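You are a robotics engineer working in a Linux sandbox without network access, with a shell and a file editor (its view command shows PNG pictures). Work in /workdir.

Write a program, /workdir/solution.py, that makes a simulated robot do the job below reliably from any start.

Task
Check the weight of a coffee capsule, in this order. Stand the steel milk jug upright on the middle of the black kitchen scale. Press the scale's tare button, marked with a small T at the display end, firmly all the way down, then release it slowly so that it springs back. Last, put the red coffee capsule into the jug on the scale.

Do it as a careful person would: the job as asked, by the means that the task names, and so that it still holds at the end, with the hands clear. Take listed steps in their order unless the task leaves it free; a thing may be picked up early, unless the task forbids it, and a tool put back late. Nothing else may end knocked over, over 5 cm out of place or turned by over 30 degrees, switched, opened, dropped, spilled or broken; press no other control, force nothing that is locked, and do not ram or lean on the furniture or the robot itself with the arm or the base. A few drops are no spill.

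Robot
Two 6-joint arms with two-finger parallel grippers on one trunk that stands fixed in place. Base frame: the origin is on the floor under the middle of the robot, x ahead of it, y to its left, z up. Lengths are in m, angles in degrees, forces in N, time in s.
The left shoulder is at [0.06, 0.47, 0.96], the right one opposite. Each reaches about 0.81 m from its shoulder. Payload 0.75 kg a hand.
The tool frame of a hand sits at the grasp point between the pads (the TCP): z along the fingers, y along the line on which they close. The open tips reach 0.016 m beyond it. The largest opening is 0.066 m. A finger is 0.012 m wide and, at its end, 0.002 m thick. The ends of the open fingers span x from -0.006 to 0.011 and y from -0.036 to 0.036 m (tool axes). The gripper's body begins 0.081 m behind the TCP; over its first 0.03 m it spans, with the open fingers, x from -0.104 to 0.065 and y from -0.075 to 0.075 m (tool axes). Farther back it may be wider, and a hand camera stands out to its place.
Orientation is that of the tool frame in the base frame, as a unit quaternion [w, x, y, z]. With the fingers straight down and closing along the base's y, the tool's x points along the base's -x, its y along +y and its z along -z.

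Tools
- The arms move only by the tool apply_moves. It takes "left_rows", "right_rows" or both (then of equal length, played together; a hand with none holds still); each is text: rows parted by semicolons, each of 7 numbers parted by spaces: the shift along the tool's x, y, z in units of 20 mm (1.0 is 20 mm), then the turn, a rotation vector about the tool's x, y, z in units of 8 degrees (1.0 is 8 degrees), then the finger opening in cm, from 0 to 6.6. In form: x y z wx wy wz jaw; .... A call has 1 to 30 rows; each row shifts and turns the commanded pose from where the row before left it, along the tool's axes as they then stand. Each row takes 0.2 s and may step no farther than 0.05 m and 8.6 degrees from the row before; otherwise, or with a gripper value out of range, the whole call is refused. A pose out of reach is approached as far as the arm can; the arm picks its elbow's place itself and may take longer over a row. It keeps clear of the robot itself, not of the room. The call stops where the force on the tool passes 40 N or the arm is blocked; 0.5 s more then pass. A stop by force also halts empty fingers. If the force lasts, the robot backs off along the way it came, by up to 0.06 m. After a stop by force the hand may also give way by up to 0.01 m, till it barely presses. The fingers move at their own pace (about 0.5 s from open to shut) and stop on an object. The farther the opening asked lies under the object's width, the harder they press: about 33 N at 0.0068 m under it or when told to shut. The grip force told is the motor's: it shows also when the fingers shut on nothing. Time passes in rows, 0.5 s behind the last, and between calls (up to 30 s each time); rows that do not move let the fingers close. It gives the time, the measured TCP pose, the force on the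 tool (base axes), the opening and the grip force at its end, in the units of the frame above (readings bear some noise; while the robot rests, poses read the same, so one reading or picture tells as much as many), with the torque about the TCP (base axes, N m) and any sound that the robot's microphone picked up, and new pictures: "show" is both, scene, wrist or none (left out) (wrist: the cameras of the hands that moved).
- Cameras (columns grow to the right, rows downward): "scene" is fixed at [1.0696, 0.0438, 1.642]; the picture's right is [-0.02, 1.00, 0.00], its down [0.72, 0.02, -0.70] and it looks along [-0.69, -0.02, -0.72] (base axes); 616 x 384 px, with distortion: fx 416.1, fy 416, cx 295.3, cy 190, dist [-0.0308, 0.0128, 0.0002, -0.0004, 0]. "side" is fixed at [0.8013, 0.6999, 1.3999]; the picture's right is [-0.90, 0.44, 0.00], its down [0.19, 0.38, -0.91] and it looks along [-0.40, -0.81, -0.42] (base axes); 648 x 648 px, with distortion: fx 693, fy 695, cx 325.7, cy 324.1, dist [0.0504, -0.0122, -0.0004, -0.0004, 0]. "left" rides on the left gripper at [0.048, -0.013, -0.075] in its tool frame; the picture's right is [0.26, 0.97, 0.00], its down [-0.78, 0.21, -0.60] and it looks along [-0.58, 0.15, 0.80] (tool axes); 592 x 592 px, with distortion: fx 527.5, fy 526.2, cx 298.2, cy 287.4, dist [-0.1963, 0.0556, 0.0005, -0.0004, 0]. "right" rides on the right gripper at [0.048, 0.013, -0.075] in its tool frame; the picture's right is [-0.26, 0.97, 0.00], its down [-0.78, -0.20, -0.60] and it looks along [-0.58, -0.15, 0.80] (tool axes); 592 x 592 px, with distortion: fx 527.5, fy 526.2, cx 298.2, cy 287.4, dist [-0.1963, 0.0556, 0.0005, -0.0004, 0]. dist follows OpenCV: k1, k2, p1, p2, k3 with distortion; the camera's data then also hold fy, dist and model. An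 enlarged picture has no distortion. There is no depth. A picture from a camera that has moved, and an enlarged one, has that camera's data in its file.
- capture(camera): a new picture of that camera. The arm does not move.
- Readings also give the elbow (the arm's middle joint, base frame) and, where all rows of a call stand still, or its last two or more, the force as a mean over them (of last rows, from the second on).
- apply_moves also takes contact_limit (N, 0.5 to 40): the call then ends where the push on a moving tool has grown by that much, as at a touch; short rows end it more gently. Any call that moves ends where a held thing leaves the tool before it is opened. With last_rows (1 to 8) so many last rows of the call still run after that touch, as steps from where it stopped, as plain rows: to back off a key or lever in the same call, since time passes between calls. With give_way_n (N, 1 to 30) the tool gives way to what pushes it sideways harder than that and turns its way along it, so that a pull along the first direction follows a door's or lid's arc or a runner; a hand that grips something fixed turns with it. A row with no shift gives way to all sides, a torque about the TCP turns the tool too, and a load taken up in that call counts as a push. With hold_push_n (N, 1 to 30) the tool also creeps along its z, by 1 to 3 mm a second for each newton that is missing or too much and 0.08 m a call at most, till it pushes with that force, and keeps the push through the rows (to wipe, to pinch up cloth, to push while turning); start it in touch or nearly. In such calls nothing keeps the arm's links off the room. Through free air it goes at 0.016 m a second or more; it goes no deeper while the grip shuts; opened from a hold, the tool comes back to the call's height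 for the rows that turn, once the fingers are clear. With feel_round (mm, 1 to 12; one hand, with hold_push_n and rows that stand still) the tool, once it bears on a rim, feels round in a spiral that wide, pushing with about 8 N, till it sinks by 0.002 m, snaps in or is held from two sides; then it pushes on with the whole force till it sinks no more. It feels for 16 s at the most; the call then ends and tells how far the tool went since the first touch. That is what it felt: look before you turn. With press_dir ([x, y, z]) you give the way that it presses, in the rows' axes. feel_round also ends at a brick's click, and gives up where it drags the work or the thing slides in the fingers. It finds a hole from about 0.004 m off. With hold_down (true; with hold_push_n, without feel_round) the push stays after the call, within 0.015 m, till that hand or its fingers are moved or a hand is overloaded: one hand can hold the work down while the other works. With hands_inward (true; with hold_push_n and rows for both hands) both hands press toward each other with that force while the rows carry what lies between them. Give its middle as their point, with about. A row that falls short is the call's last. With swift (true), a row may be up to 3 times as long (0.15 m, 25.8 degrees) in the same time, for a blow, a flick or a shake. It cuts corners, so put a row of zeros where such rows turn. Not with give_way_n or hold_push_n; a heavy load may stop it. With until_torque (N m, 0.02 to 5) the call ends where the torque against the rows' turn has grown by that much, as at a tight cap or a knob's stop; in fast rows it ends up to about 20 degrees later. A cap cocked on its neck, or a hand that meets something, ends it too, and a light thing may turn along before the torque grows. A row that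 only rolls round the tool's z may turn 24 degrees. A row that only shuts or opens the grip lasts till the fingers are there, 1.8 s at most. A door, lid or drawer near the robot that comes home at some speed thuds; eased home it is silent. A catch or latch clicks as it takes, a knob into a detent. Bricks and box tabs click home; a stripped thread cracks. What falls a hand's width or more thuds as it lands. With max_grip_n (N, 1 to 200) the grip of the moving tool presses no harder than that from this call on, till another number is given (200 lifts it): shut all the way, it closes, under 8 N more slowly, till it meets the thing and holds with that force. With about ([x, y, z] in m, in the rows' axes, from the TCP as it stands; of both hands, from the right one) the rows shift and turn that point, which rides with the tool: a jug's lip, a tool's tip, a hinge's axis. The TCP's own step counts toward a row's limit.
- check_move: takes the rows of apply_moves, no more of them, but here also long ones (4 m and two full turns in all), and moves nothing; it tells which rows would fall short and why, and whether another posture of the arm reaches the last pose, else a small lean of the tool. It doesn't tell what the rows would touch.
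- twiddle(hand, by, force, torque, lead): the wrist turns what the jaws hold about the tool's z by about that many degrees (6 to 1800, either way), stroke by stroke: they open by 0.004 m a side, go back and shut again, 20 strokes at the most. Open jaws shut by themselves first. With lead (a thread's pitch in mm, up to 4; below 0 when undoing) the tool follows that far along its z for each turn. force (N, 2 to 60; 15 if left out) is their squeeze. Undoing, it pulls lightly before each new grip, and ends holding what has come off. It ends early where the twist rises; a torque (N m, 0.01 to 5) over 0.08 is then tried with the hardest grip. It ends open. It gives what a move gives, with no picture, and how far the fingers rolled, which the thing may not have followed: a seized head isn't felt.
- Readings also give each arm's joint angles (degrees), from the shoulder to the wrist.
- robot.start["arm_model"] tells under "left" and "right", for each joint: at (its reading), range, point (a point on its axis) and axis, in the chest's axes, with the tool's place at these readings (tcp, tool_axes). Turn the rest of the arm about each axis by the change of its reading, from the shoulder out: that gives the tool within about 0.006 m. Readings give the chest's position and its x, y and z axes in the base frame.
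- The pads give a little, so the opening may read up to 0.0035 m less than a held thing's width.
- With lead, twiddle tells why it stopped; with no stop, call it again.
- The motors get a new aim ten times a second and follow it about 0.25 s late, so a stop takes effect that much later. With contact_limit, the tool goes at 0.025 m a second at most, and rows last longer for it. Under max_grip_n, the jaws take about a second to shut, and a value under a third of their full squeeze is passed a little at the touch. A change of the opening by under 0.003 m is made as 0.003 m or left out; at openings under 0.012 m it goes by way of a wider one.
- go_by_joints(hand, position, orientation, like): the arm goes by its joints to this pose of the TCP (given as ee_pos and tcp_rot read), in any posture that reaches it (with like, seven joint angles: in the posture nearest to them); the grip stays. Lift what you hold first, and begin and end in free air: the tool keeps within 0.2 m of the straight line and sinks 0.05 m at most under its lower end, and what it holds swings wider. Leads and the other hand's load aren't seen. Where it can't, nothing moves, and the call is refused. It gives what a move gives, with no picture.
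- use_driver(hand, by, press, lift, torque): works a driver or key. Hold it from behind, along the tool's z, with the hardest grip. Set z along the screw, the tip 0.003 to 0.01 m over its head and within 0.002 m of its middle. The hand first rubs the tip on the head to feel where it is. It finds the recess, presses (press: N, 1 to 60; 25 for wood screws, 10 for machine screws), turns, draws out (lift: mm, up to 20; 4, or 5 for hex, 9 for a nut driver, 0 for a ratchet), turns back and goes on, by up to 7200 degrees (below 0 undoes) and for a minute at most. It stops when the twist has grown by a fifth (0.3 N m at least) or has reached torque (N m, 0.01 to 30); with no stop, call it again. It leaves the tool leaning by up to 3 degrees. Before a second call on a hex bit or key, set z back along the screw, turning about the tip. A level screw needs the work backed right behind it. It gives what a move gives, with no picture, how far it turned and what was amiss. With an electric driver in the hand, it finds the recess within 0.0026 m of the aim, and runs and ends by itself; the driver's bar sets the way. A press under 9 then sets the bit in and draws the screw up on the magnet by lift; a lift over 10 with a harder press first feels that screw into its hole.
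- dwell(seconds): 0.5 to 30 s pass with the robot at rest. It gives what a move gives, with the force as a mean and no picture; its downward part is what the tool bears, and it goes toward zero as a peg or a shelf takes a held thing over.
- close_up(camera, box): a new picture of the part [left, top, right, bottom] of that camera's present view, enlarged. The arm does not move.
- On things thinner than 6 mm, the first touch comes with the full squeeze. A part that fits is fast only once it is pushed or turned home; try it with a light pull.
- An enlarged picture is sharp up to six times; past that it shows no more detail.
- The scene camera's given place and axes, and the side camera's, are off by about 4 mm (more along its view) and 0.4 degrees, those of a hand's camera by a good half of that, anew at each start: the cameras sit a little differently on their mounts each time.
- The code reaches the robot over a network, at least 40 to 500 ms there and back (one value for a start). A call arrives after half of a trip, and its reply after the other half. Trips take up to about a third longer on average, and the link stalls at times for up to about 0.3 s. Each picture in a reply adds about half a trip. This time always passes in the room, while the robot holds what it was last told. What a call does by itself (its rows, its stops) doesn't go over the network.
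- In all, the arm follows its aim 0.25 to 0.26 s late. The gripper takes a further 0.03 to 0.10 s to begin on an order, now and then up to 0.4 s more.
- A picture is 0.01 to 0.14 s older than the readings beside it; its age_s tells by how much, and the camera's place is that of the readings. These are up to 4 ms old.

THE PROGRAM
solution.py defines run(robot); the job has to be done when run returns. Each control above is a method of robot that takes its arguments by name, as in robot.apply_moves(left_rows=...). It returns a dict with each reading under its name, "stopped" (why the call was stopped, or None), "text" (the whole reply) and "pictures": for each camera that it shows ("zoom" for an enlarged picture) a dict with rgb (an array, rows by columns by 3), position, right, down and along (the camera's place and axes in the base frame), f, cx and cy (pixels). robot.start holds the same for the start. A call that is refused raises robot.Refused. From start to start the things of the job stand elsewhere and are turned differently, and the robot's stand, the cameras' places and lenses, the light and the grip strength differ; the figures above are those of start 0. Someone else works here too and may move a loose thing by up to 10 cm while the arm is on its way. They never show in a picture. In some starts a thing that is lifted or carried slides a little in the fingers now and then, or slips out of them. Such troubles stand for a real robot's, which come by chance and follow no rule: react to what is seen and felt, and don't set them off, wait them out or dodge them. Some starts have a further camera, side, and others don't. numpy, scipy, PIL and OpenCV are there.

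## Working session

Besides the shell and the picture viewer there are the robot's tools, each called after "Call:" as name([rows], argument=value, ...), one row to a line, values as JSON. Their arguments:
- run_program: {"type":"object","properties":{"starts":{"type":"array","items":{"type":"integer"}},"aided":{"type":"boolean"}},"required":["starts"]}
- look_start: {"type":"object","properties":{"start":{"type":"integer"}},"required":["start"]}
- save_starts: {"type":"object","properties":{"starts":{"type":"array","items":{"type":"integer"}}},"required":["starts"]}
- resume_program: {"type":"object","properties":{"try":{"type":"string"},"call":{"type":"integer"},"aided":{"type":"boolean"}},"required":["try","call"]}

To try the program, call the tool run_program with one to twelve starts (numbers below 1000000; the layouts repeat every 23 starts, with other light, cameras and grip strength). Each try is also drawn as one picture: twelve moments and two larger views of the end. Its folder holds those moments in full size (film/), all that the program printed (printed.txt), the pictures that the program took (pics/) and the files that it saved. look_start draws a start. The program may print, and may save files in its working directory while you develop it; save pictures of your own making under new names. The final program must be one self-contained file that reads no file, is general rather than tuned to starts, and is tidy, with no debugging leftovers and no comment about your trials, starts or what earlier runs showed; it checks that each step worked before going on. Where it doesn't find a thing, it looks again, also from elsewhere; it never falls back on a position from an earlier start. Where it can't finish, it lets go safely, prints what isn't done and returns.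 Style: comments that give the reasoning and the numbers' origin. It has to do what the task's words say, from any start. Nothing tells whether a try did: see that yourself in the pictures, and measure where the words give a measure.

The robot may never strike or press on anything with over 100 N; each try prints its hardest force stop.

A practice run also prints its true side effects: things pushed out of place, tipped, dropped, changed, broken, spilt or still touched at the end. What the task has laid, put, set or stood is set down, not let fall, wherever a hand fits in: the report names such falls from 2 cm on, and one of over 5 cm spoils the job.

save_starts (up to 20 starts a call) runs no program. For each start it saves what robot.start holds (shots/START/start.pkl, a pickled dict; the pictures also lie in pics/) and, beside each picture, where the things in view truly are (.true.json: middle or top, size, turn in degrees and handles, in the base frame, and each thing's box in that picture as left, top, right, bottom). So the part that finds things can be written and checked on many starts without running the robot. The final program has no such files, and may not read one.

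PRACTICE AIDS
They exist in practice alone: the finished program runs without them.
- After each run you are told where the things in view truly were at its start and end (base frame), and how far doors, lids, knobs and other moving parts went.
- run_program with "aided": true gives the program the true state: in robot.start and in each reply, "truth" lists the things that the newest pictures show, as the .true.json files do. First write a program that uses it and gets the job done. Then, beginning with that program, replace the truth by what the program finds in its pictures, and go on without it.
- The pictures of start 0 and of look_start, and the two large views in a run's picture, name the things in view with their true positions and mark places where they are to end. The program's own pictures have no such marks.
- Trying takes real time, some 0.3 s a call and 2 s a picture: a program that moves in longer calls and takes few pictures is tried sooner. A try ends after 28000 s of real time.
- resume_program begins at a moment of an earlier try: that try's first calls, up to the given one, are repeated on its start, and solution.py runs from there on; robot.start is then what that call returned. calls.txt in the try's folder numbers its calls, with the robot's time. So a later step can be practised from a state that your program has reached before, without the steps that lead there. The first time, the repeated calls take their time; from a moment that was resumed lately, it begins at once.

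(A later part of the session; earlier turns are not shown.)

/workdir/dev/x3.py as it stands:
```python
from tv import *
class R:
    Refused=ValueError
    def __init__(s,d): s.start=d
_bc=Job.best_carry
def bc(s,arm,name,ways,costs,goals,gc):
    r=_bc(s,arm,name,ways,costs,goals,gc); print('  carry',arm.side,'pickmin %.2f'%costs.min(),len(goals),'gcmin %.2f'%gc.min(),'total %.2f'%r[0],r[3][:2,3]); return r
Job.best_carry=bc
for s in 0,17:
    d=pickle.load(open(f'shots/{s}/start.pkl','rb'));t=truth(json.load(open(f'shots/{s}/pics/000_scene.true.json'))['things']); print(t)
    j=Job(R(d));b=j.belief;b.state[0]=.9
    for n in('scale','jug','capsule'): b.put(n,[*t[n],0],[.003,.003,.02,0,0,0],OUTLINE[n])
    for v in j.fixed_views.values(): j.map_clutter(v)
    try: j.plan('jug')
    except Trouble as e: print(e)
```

```bash
cd /workdir; cat dev/tv.py; cd dev; cd ..; OMP_NUM_THREADS=1 PYTHONPATH=dev timeout 300 python3 -u dev/x3.py; OMP_NUM_THREADS=1 PYTHONPATH=dev timeout 500 python3 -u dev/p1.py
```

```text
import sys,pickle,json,time; sys.path.insert(0,'/workdir/dev')
from sol import *
np.set_printoptions(linewidth=200,suppress=True,precision=2)
def truth(things):
    out={}
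    for t in things:
        y=t.get('yaw',0)*DEG
        if t['name']=='milk pitcher': out['jug']=np.r_[np.array(t['centre'][:2])-.0175*np.array([np.cos(y),np.sin(y)]),y]
        if t['name']=='coffee capsule': out['capsule']=np.r_[t['centre'][:2],0]
        if t['name']=='kitchen scale pan': y+=np.pi/2; out['scale']=np.r_[np.array(t['top'][:2])-.018*np.array([np.cos(y),np.sin(y)]),y]
    return out
def err(b,n,t): d=b[n]-t[n]; return np.array([d[0]*1000,d[1]*1000,0 if n=='capsule' else wrap(d[2])/DEG])
def draw(v,b,names,im=None):
    im=np.uint8(v.rgb*(0.5+0.5*v.visible[...,None])) if im is None else im
    for n in names:
        if n not in b.stands_on: continue
        T=np.linalg.inv(b.camera(v))@b.thing(n)
        for e in OUTLINE[n](np.linalg.inv(T)[:3,3]):
            for u in v.project(place(T,e[1])):
                if abs(u).max()<3000: cv2.circle(im,tuple(int(a) for a in np.round(u*8)),10,(0,255,0),-1,shift=3)
    return im
def mont(ims,cols,size,name,h=None):
    h=h or size;rows=(len(ims)+cols-1)//cols;W=np.zeros((rows*h,cols*size,3),np.uint8)
    for i,im in enumerate(ims):
        k=min(size/im.shape[1],h/im.shape[0]);im=cv2.resize(im,None,fx=k,fy=k,interpolation=cv2.INTER_AREA)[:h,:size]
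        W[(i//cols)*h:(i//cols)*h+im.shape[0],(i%cols)*size:(i%cols)*size+im.shape[1]]=im
    cv2.imwrite(name,W[...,::-1])
FITS=[]
_fit=View.fit
def fit(s,*a):
    r=_fit(s,*a); FITS.append((round(float(r[2]),2),round(float(r[3]),2))); return r
View.fit=fitTraceback (most recent call last):
  File "/workdir/dev/x3.py", line 1, in <module>
    from tv import *
  File "/workdir/dev/tv.py", line 2, in <module>
    from sol import *
  File "/workdir/dev/sol.py", line 3, in <module>
    import cv2
ModuleNotFoundError: No module named 'cv2'
Traceback (most recent call last):
  File "/workdir/dev/p1.py", line 1, in <module>
    from tv import *
  File "/workdir/dev/tv.py", line 2, in <module>
    from sol import *
  File "/workdir/dev/sol.py", line 3, in <module>
    import cv2
ModuleNotFoundError: No module named 'cv2'
```

```bash
cd /workdir; echo $PYTHONPATH; OMP_NUM_THREADS=1 timeout 300 python3 -u dev/x3.py; OMP_NUM_THREADS=1 timeout 500 python3 -u dev/p1.py
```

```text
{'jug': array([ 0.42, -0.12, -1.17]), 'scale': array([0.66, 0.18, 0.  ]), 'capsule': array([ 0.56, -0.08,  0.  ])}
  carry left pickmin 6.35 1296 gcmin 2.25 total 8.74 [0.46 0.04]
  carry right pickmin 0.40 1296 gcmin 2.25 total 6.89 [0.42 0.  ]
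  carry left pickmin 6.35 24 gcmin 0.00 total 6.97 [0.67 0.18]
  carry left pickmin 6.35 24 gcmin 2.00 total 8.48 [0.64 0.19]
  carry left pickmin 6.35 24 gcmin 2.00 total 8.52 [0.62 0.21]
{'jug': array([ 0.37, -0.19, -2.06]), 'scale': array([0.55, 0.13, 0.  ]), 'capsule': array([ 0.39, -0.02,  0.  ])}
  carry left pickmin 17.60 72 gcmin 3.61 total 22.42 [0.4  0.28]
  carry right pickmin 0.40 72 gcmin 3.61 total inf [0.4  0.26]
  carry left pickmin 17.60 24 gcmin 0.00 total 17.67 [0.56 0.13]
  carry left pickmin 17.60 24 gcmin 2.00 total 19.80 [0.53 0.15]
  carry left pickmin 17.60 24 gcmin 2.00 total 19.92 [0.52 0.16]
neither hand has a safe way to move the jug
0 4.0s | jug left [lean40 bend32 roll24 gap49] -> [0.67 0.18] yaw -30 [lean40 bend34 roll18 gap67] press lean25 bend48 roll0 gap30 | capsule left [lean50 bend29 roll5 gap10] -> drop [lean50 bend48 roll-0 gap-6] tips z -2
1 2.4s | jug left [lean30 bend37 roll34 gap48] -> [0.58 0.11] yaw -90 [lean30 bend40 roll16 gap66] | jug left [lean50 bend56 roll74 gap68] -> [0.63 0.08] yaw -60 [lean50 bend44 roll26 gap68] press lean30 bend43 roll0 gap27 | capsule left [lean50 bend31 roll-20 gap6] -> drop [lean50 bend42 roll-0 gap-6] tips z -2
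2 2.3s | jug right [lean10 bend66 roll-83 gap47] -> [ 0.4  -0.02] yaw -75 [lean10 bend44 roll-42 gap47] | jug left [lean30 bend58 roll24 gap48] -> [0.57 0.07] yaw -60 [lean30 bend30 roll23 gap66] | jug left [lean50 bend61 roll22 gap68] -> [0.62 0.03] yaw -60 [lean50 bend34 roll17 gap68] press lean40 bend48 roll0 gap34 | capsule right [lean50 bend46 roll29 gap12] -> [0.4  0.06] yaw 60 [lean50 bend70 roll-68 gap19] | capsule left [lean5 bend52 roll31 gap21] -> drop [lean60 bend48 roll-0 gap-2] tips z 2
3 1.4s | jug left [lean35 bend29 roll-16 gap49] -> [0.55 0.08] yaw -15 [lean35 bend49 roll-0 gap67] press lean20 bend50 roll-0 gap18 | capsule right [lean25 bend41 roll-53 gap20] -> [ 0.48 -0.08] yaw -45 [lean25 bend65 roll12 gap23] | capsule left [lean40 bend38 roll4 gap17] -> drop [lean35 bend47 roll0 gap-10] tips z -7
4 0.5s | jug left [lean25 bend64 roll-15 gap48] -> [0.59 0.23] yaw 135 [lean25 bend52 roll23 gap66] press lean10 bend61 roll-17 gap23 | capsule left [lean30 bend45 roll75 gap11] -> drop [lean25 bend48 roll0 gap-12] tips z -10
5 0.8s | jug left [lean30 bend50 roll-64 gap48] -> [0.63 0.2 ] yaw 180 [lean30 bend39 roll-3 gap66] press lean20 bend59 roll0 gap18 | capsule left [lean5 bend52 roll-45 gap20] -> drop [lean35 bend45 roll0 gap-10] tips z -7
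6 0.6s | jug left [lean10 bend55 roll-20 gap47] -> [0.54 0.28] yaw -30 [lean10 bend52 roll13 gap65] press lean10 bend84 roll-17 gap24 | capsule left [lean15 bend46 roll40 gap12] -> drop [lean10 bend54 roll-0 gap-15] tips z -18
7 2.4s | jug right [lean5 bend75 roll-92 gap46] -> [0.34 0.  ] yaw 120 [lean5 bend47 roll-60 gap46] | jug left [lean25 bend63 roll-18 gap48] -> [0.58 0.15] yaw 120 [lean25 bend41 roll19 gap66] | jug left [lean45 bend67 roll50 gap68] -> [0.63 0.12] yaw 120 [lean45 bend45 roll43 gap68] press lean25 bend46 roll0 gap24 | capsule left [lean15 bend48 roll-53 gap21] -> drop [lean45 bend44 roll-0 gap-7] tips z -4
8 3.5s | jug right [lean15 bend68 roll-24 gap47] -> [0.34 0.02] yaw 105 [lean15 bend50 roll-47 gap47] | jug left [lean30 bend79 roll22 gap48] -> [0.64 0.21] yaw 135 [lean30 bend39 roll23 gap66] | jug left [lean50 bend66 roll43 gap68] -> [0.69 0.18] yaw 135 [lean50 bend44 roll35 gap68] press lean25 bend43 roll0 gap31 | capsule left [lean50 bend28 roll9 gap0] -> drop [lean50 bend43 roll0 gap-6] tips z -2
9 1.0s | jug left [lean30 bend39 roll-41 gap48] -> [0.49 0.08] yaw 0 [lean30 bend60 roll2 gap66] press lean15 bend56 roll-35 gap21 | capsule left [lean35 bend57 roll90 gap12] -> drop [lean25 bend51 roll0 gap-12] tips z -10
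10 0.6s | jug left [lean25 bend62 roll-52 gap48] -> [0.56 0.18] yaw 135 [lean25 bend45 roll23 gap66] press lean10 bend59 roll-17 gap18 | capsule left [lean40 bend42 roll-48 gap0] -> drop [lean25 bend51 roll0 gap-12] tips z -10
11 1.6s | jug left [lean35 bend34 roll-13 gap49] -> [0.52 0.08] yaw 120 [lean35 bend47 roll34 gap67] press lean15 bend49 roll-17 gap18 | capsule left [lean50 bend34 roll-3 gap3] -> drop [lean30 bend48 roll-0 gap-11] tips z -9
12 3.5s | jug right [lean15 bend54 roll-82 gap47] -> [0.38 0.  ] yaw 120 [lean15 bend49 roll-35 gap47] | jug left [lean30 bend66 roll1 gap52] -> [0.64 0.21] yaw 135 [lean30 bend35 roll23 gap66] | jug left [lean50 bend64 roll20 gap68] -> [0.69 0.18] yaw 135 [lean50 bend42 roll16 gap68] press lean30 bend49 roll-0 gap39 | capsule left [lean30 bend43 roll5 gap42] -> drop [lean55 bend47 roll0 gap-4] tips z -0
13 0.8s | jug left [lean25 bend67 roll-95 gap48] -> [0.63 0.24] yaw 0 [lean25 bend41 roll-23 gap66] press lean10 bend54 roll-17 gap20 | capsule left [lean25 bend45 roll-6 gap42] -> drop [lean30 bend46 roll-0 gap-11] tips z -9
14 3.0s | jug right [lean15 bend68 roll69 gap47] -> [0.36 0.02] yaw 30 [lean15 bend46 roll28 gap47] | jug left [lean30 bend58 roll-91 gap57] -> [0.58 0.12] yaw 0 [lean30 bend42 roll-28 gap66] | jug left [lean50 bend67 roll-51 gap68] -> [0.63 0.08] yaw 0 [lean50 bend44 roll-42 gap68] press lean30 bend45 roll0 gap22 | capsule right [lean45 bend37 roll-27 gap9] -> [0.42 0.08] yaw -30 [lean45 bend46 roll65 gap30] | capsule left [lean5 bend53 roll-18 gap33] -> drop [lean50 bend44 roll-0 gap-6] tips z -2
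15 4.3s | jug right [lean25 bend41 roll-20 gap48] -> [0.4  0.04] yaw 105 [lean25 bend44 roll-20 gap66] | jug left [lean30 bend73 roll31 gap66] -> [0.65 0.2 ] yaw 135 [lean30 bend34 roll23 gap66] | jug left [lean50 bend63 roll20 gap68] -> [0.69 0.18] yaw 135 [lean50 bend41 roll16 gap68] press lean30 bend48 roll0 gap39 | capsule left [lean45 bend33 roll22 gap9] -> drop [lean55 bend46 roll0 gap-4] tips z -0
16 1.1s | jug left [lean30 bend36 roll51 gap48] -> [0.55 0.13] yaw -75 [lean30 bend53 roll-5 gap66] press lean10 bend49 roll-33 gap27 | capsule left [lean0 bend52 roll143 gap11] -> drop [lean25 bend44 roll-0 gap-12] tips z -10
17 1.1s neither hand has a safe way to move the jug | capsule left [lean15 bend45 roll-19 gap21] -> drop [lean60 bend41 roll0 gap-2] tips z 2
18 1.2s | jug left [lean25 bend44 roll19 gap48] -> [0.47 0.18] yaw -75 [lean25 bend78 roll37 gap66] press lean10 bend79 roll-34 gap24 | capsule left [lean5 bend52 roll40 gap15] -> drop [lean10 bend58 roll0 gap-15] tips z -18
19 0.8s | jug left [lean10 bend51 roll-4 gap47] -> [0.5  0.33] yaw 135 [lean10 bend64 roll35 gap65] press lean15 bend76 roll-54 gap20 | capsule left [lean20 bend40 roll30 gap28] -> drop [lean0 bend59 roll0 gap-15] tips z -20
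20 0.9s | jug left [lean20 bend89 roll62 gap48] -> [0.57 0.23] yaw 105 [lean20 bend51 roll55 gap66] press lean10 bend67 roll-17 gap22 | capsule left [lean15 bend47 roll17 gap32] -> drop [lean20 bend48 roll-0 gap-13] tips z -12
21 2.1s | jug left [lean30 bend29 roll24 gap48] -> [0.58 0.13] yaw -45 [lean30 bend44 roll25 gap66] | jug left [lean50 bend70 roll24 gap68] -> [0.63 0.09] yaw -45 [lean50 bend48 roll19 gap68] press lean30 bend48 roll0 gap28 | capsule right [lean45 bend28 roll-56 gap11] -> [0.4  0.08] yaw -45 [lean45 bend53 roll64 gap21] | capsule left [lean0 bend53 roll-104 gap36] -> drop [lean50 bend46 roll0 gap-6] tips z -2
22 1.8s | jug left [lean35 bend34 roll23 gap49] -> [0.51 0.08] yaw 90 [lean35 bend55 roll64 gap67] press lean15 bend51 roll-35 gap28 | capsule left [lean45 bend23 roll-21 gap11] -> drop [lean25 bend45 roll-0 gap-12] tips z -10
```

View /workdir/dev/m0.png

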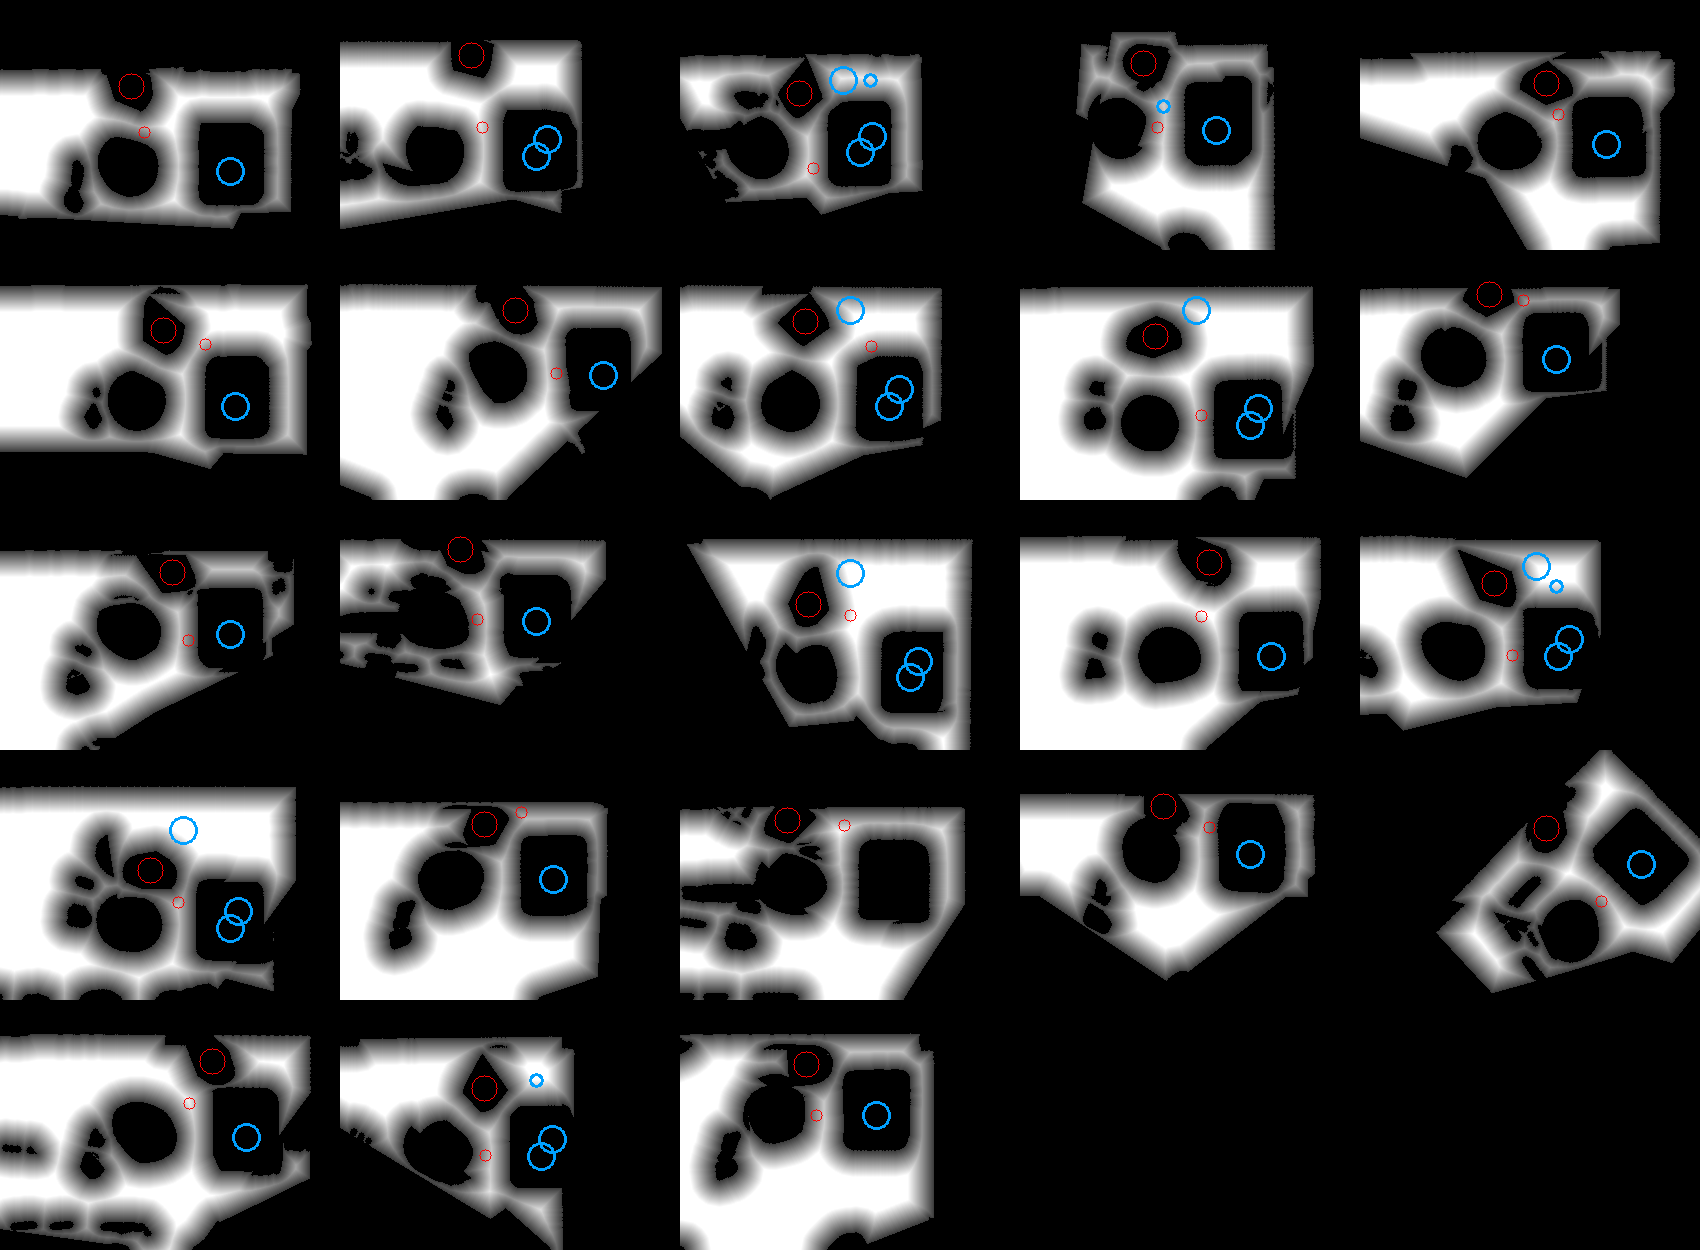

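```bash
cd /workdir; ls shots/17/pics; python3 -c "
import cv2,numpy as np
a=cv2.imread('shots/17/pics/000_scene.png');b=cv2.imread('shots/0/pics/000_scene.png')
cv2.imwrite('dev/m1.png',cv2.resize(np.vstack([a,b]),None,fx=1.7,fy=1.7,interpolation=cv2.INTER_CUBIC))"
```

```text
000_left.json
000_left.png
000_left.true.json
000_right.json
000_right.png
000_right.true.json
000_scene.json
000_scene.png
000_scene.true.json
000_side.json
000_side.png
000_side.true.json
```

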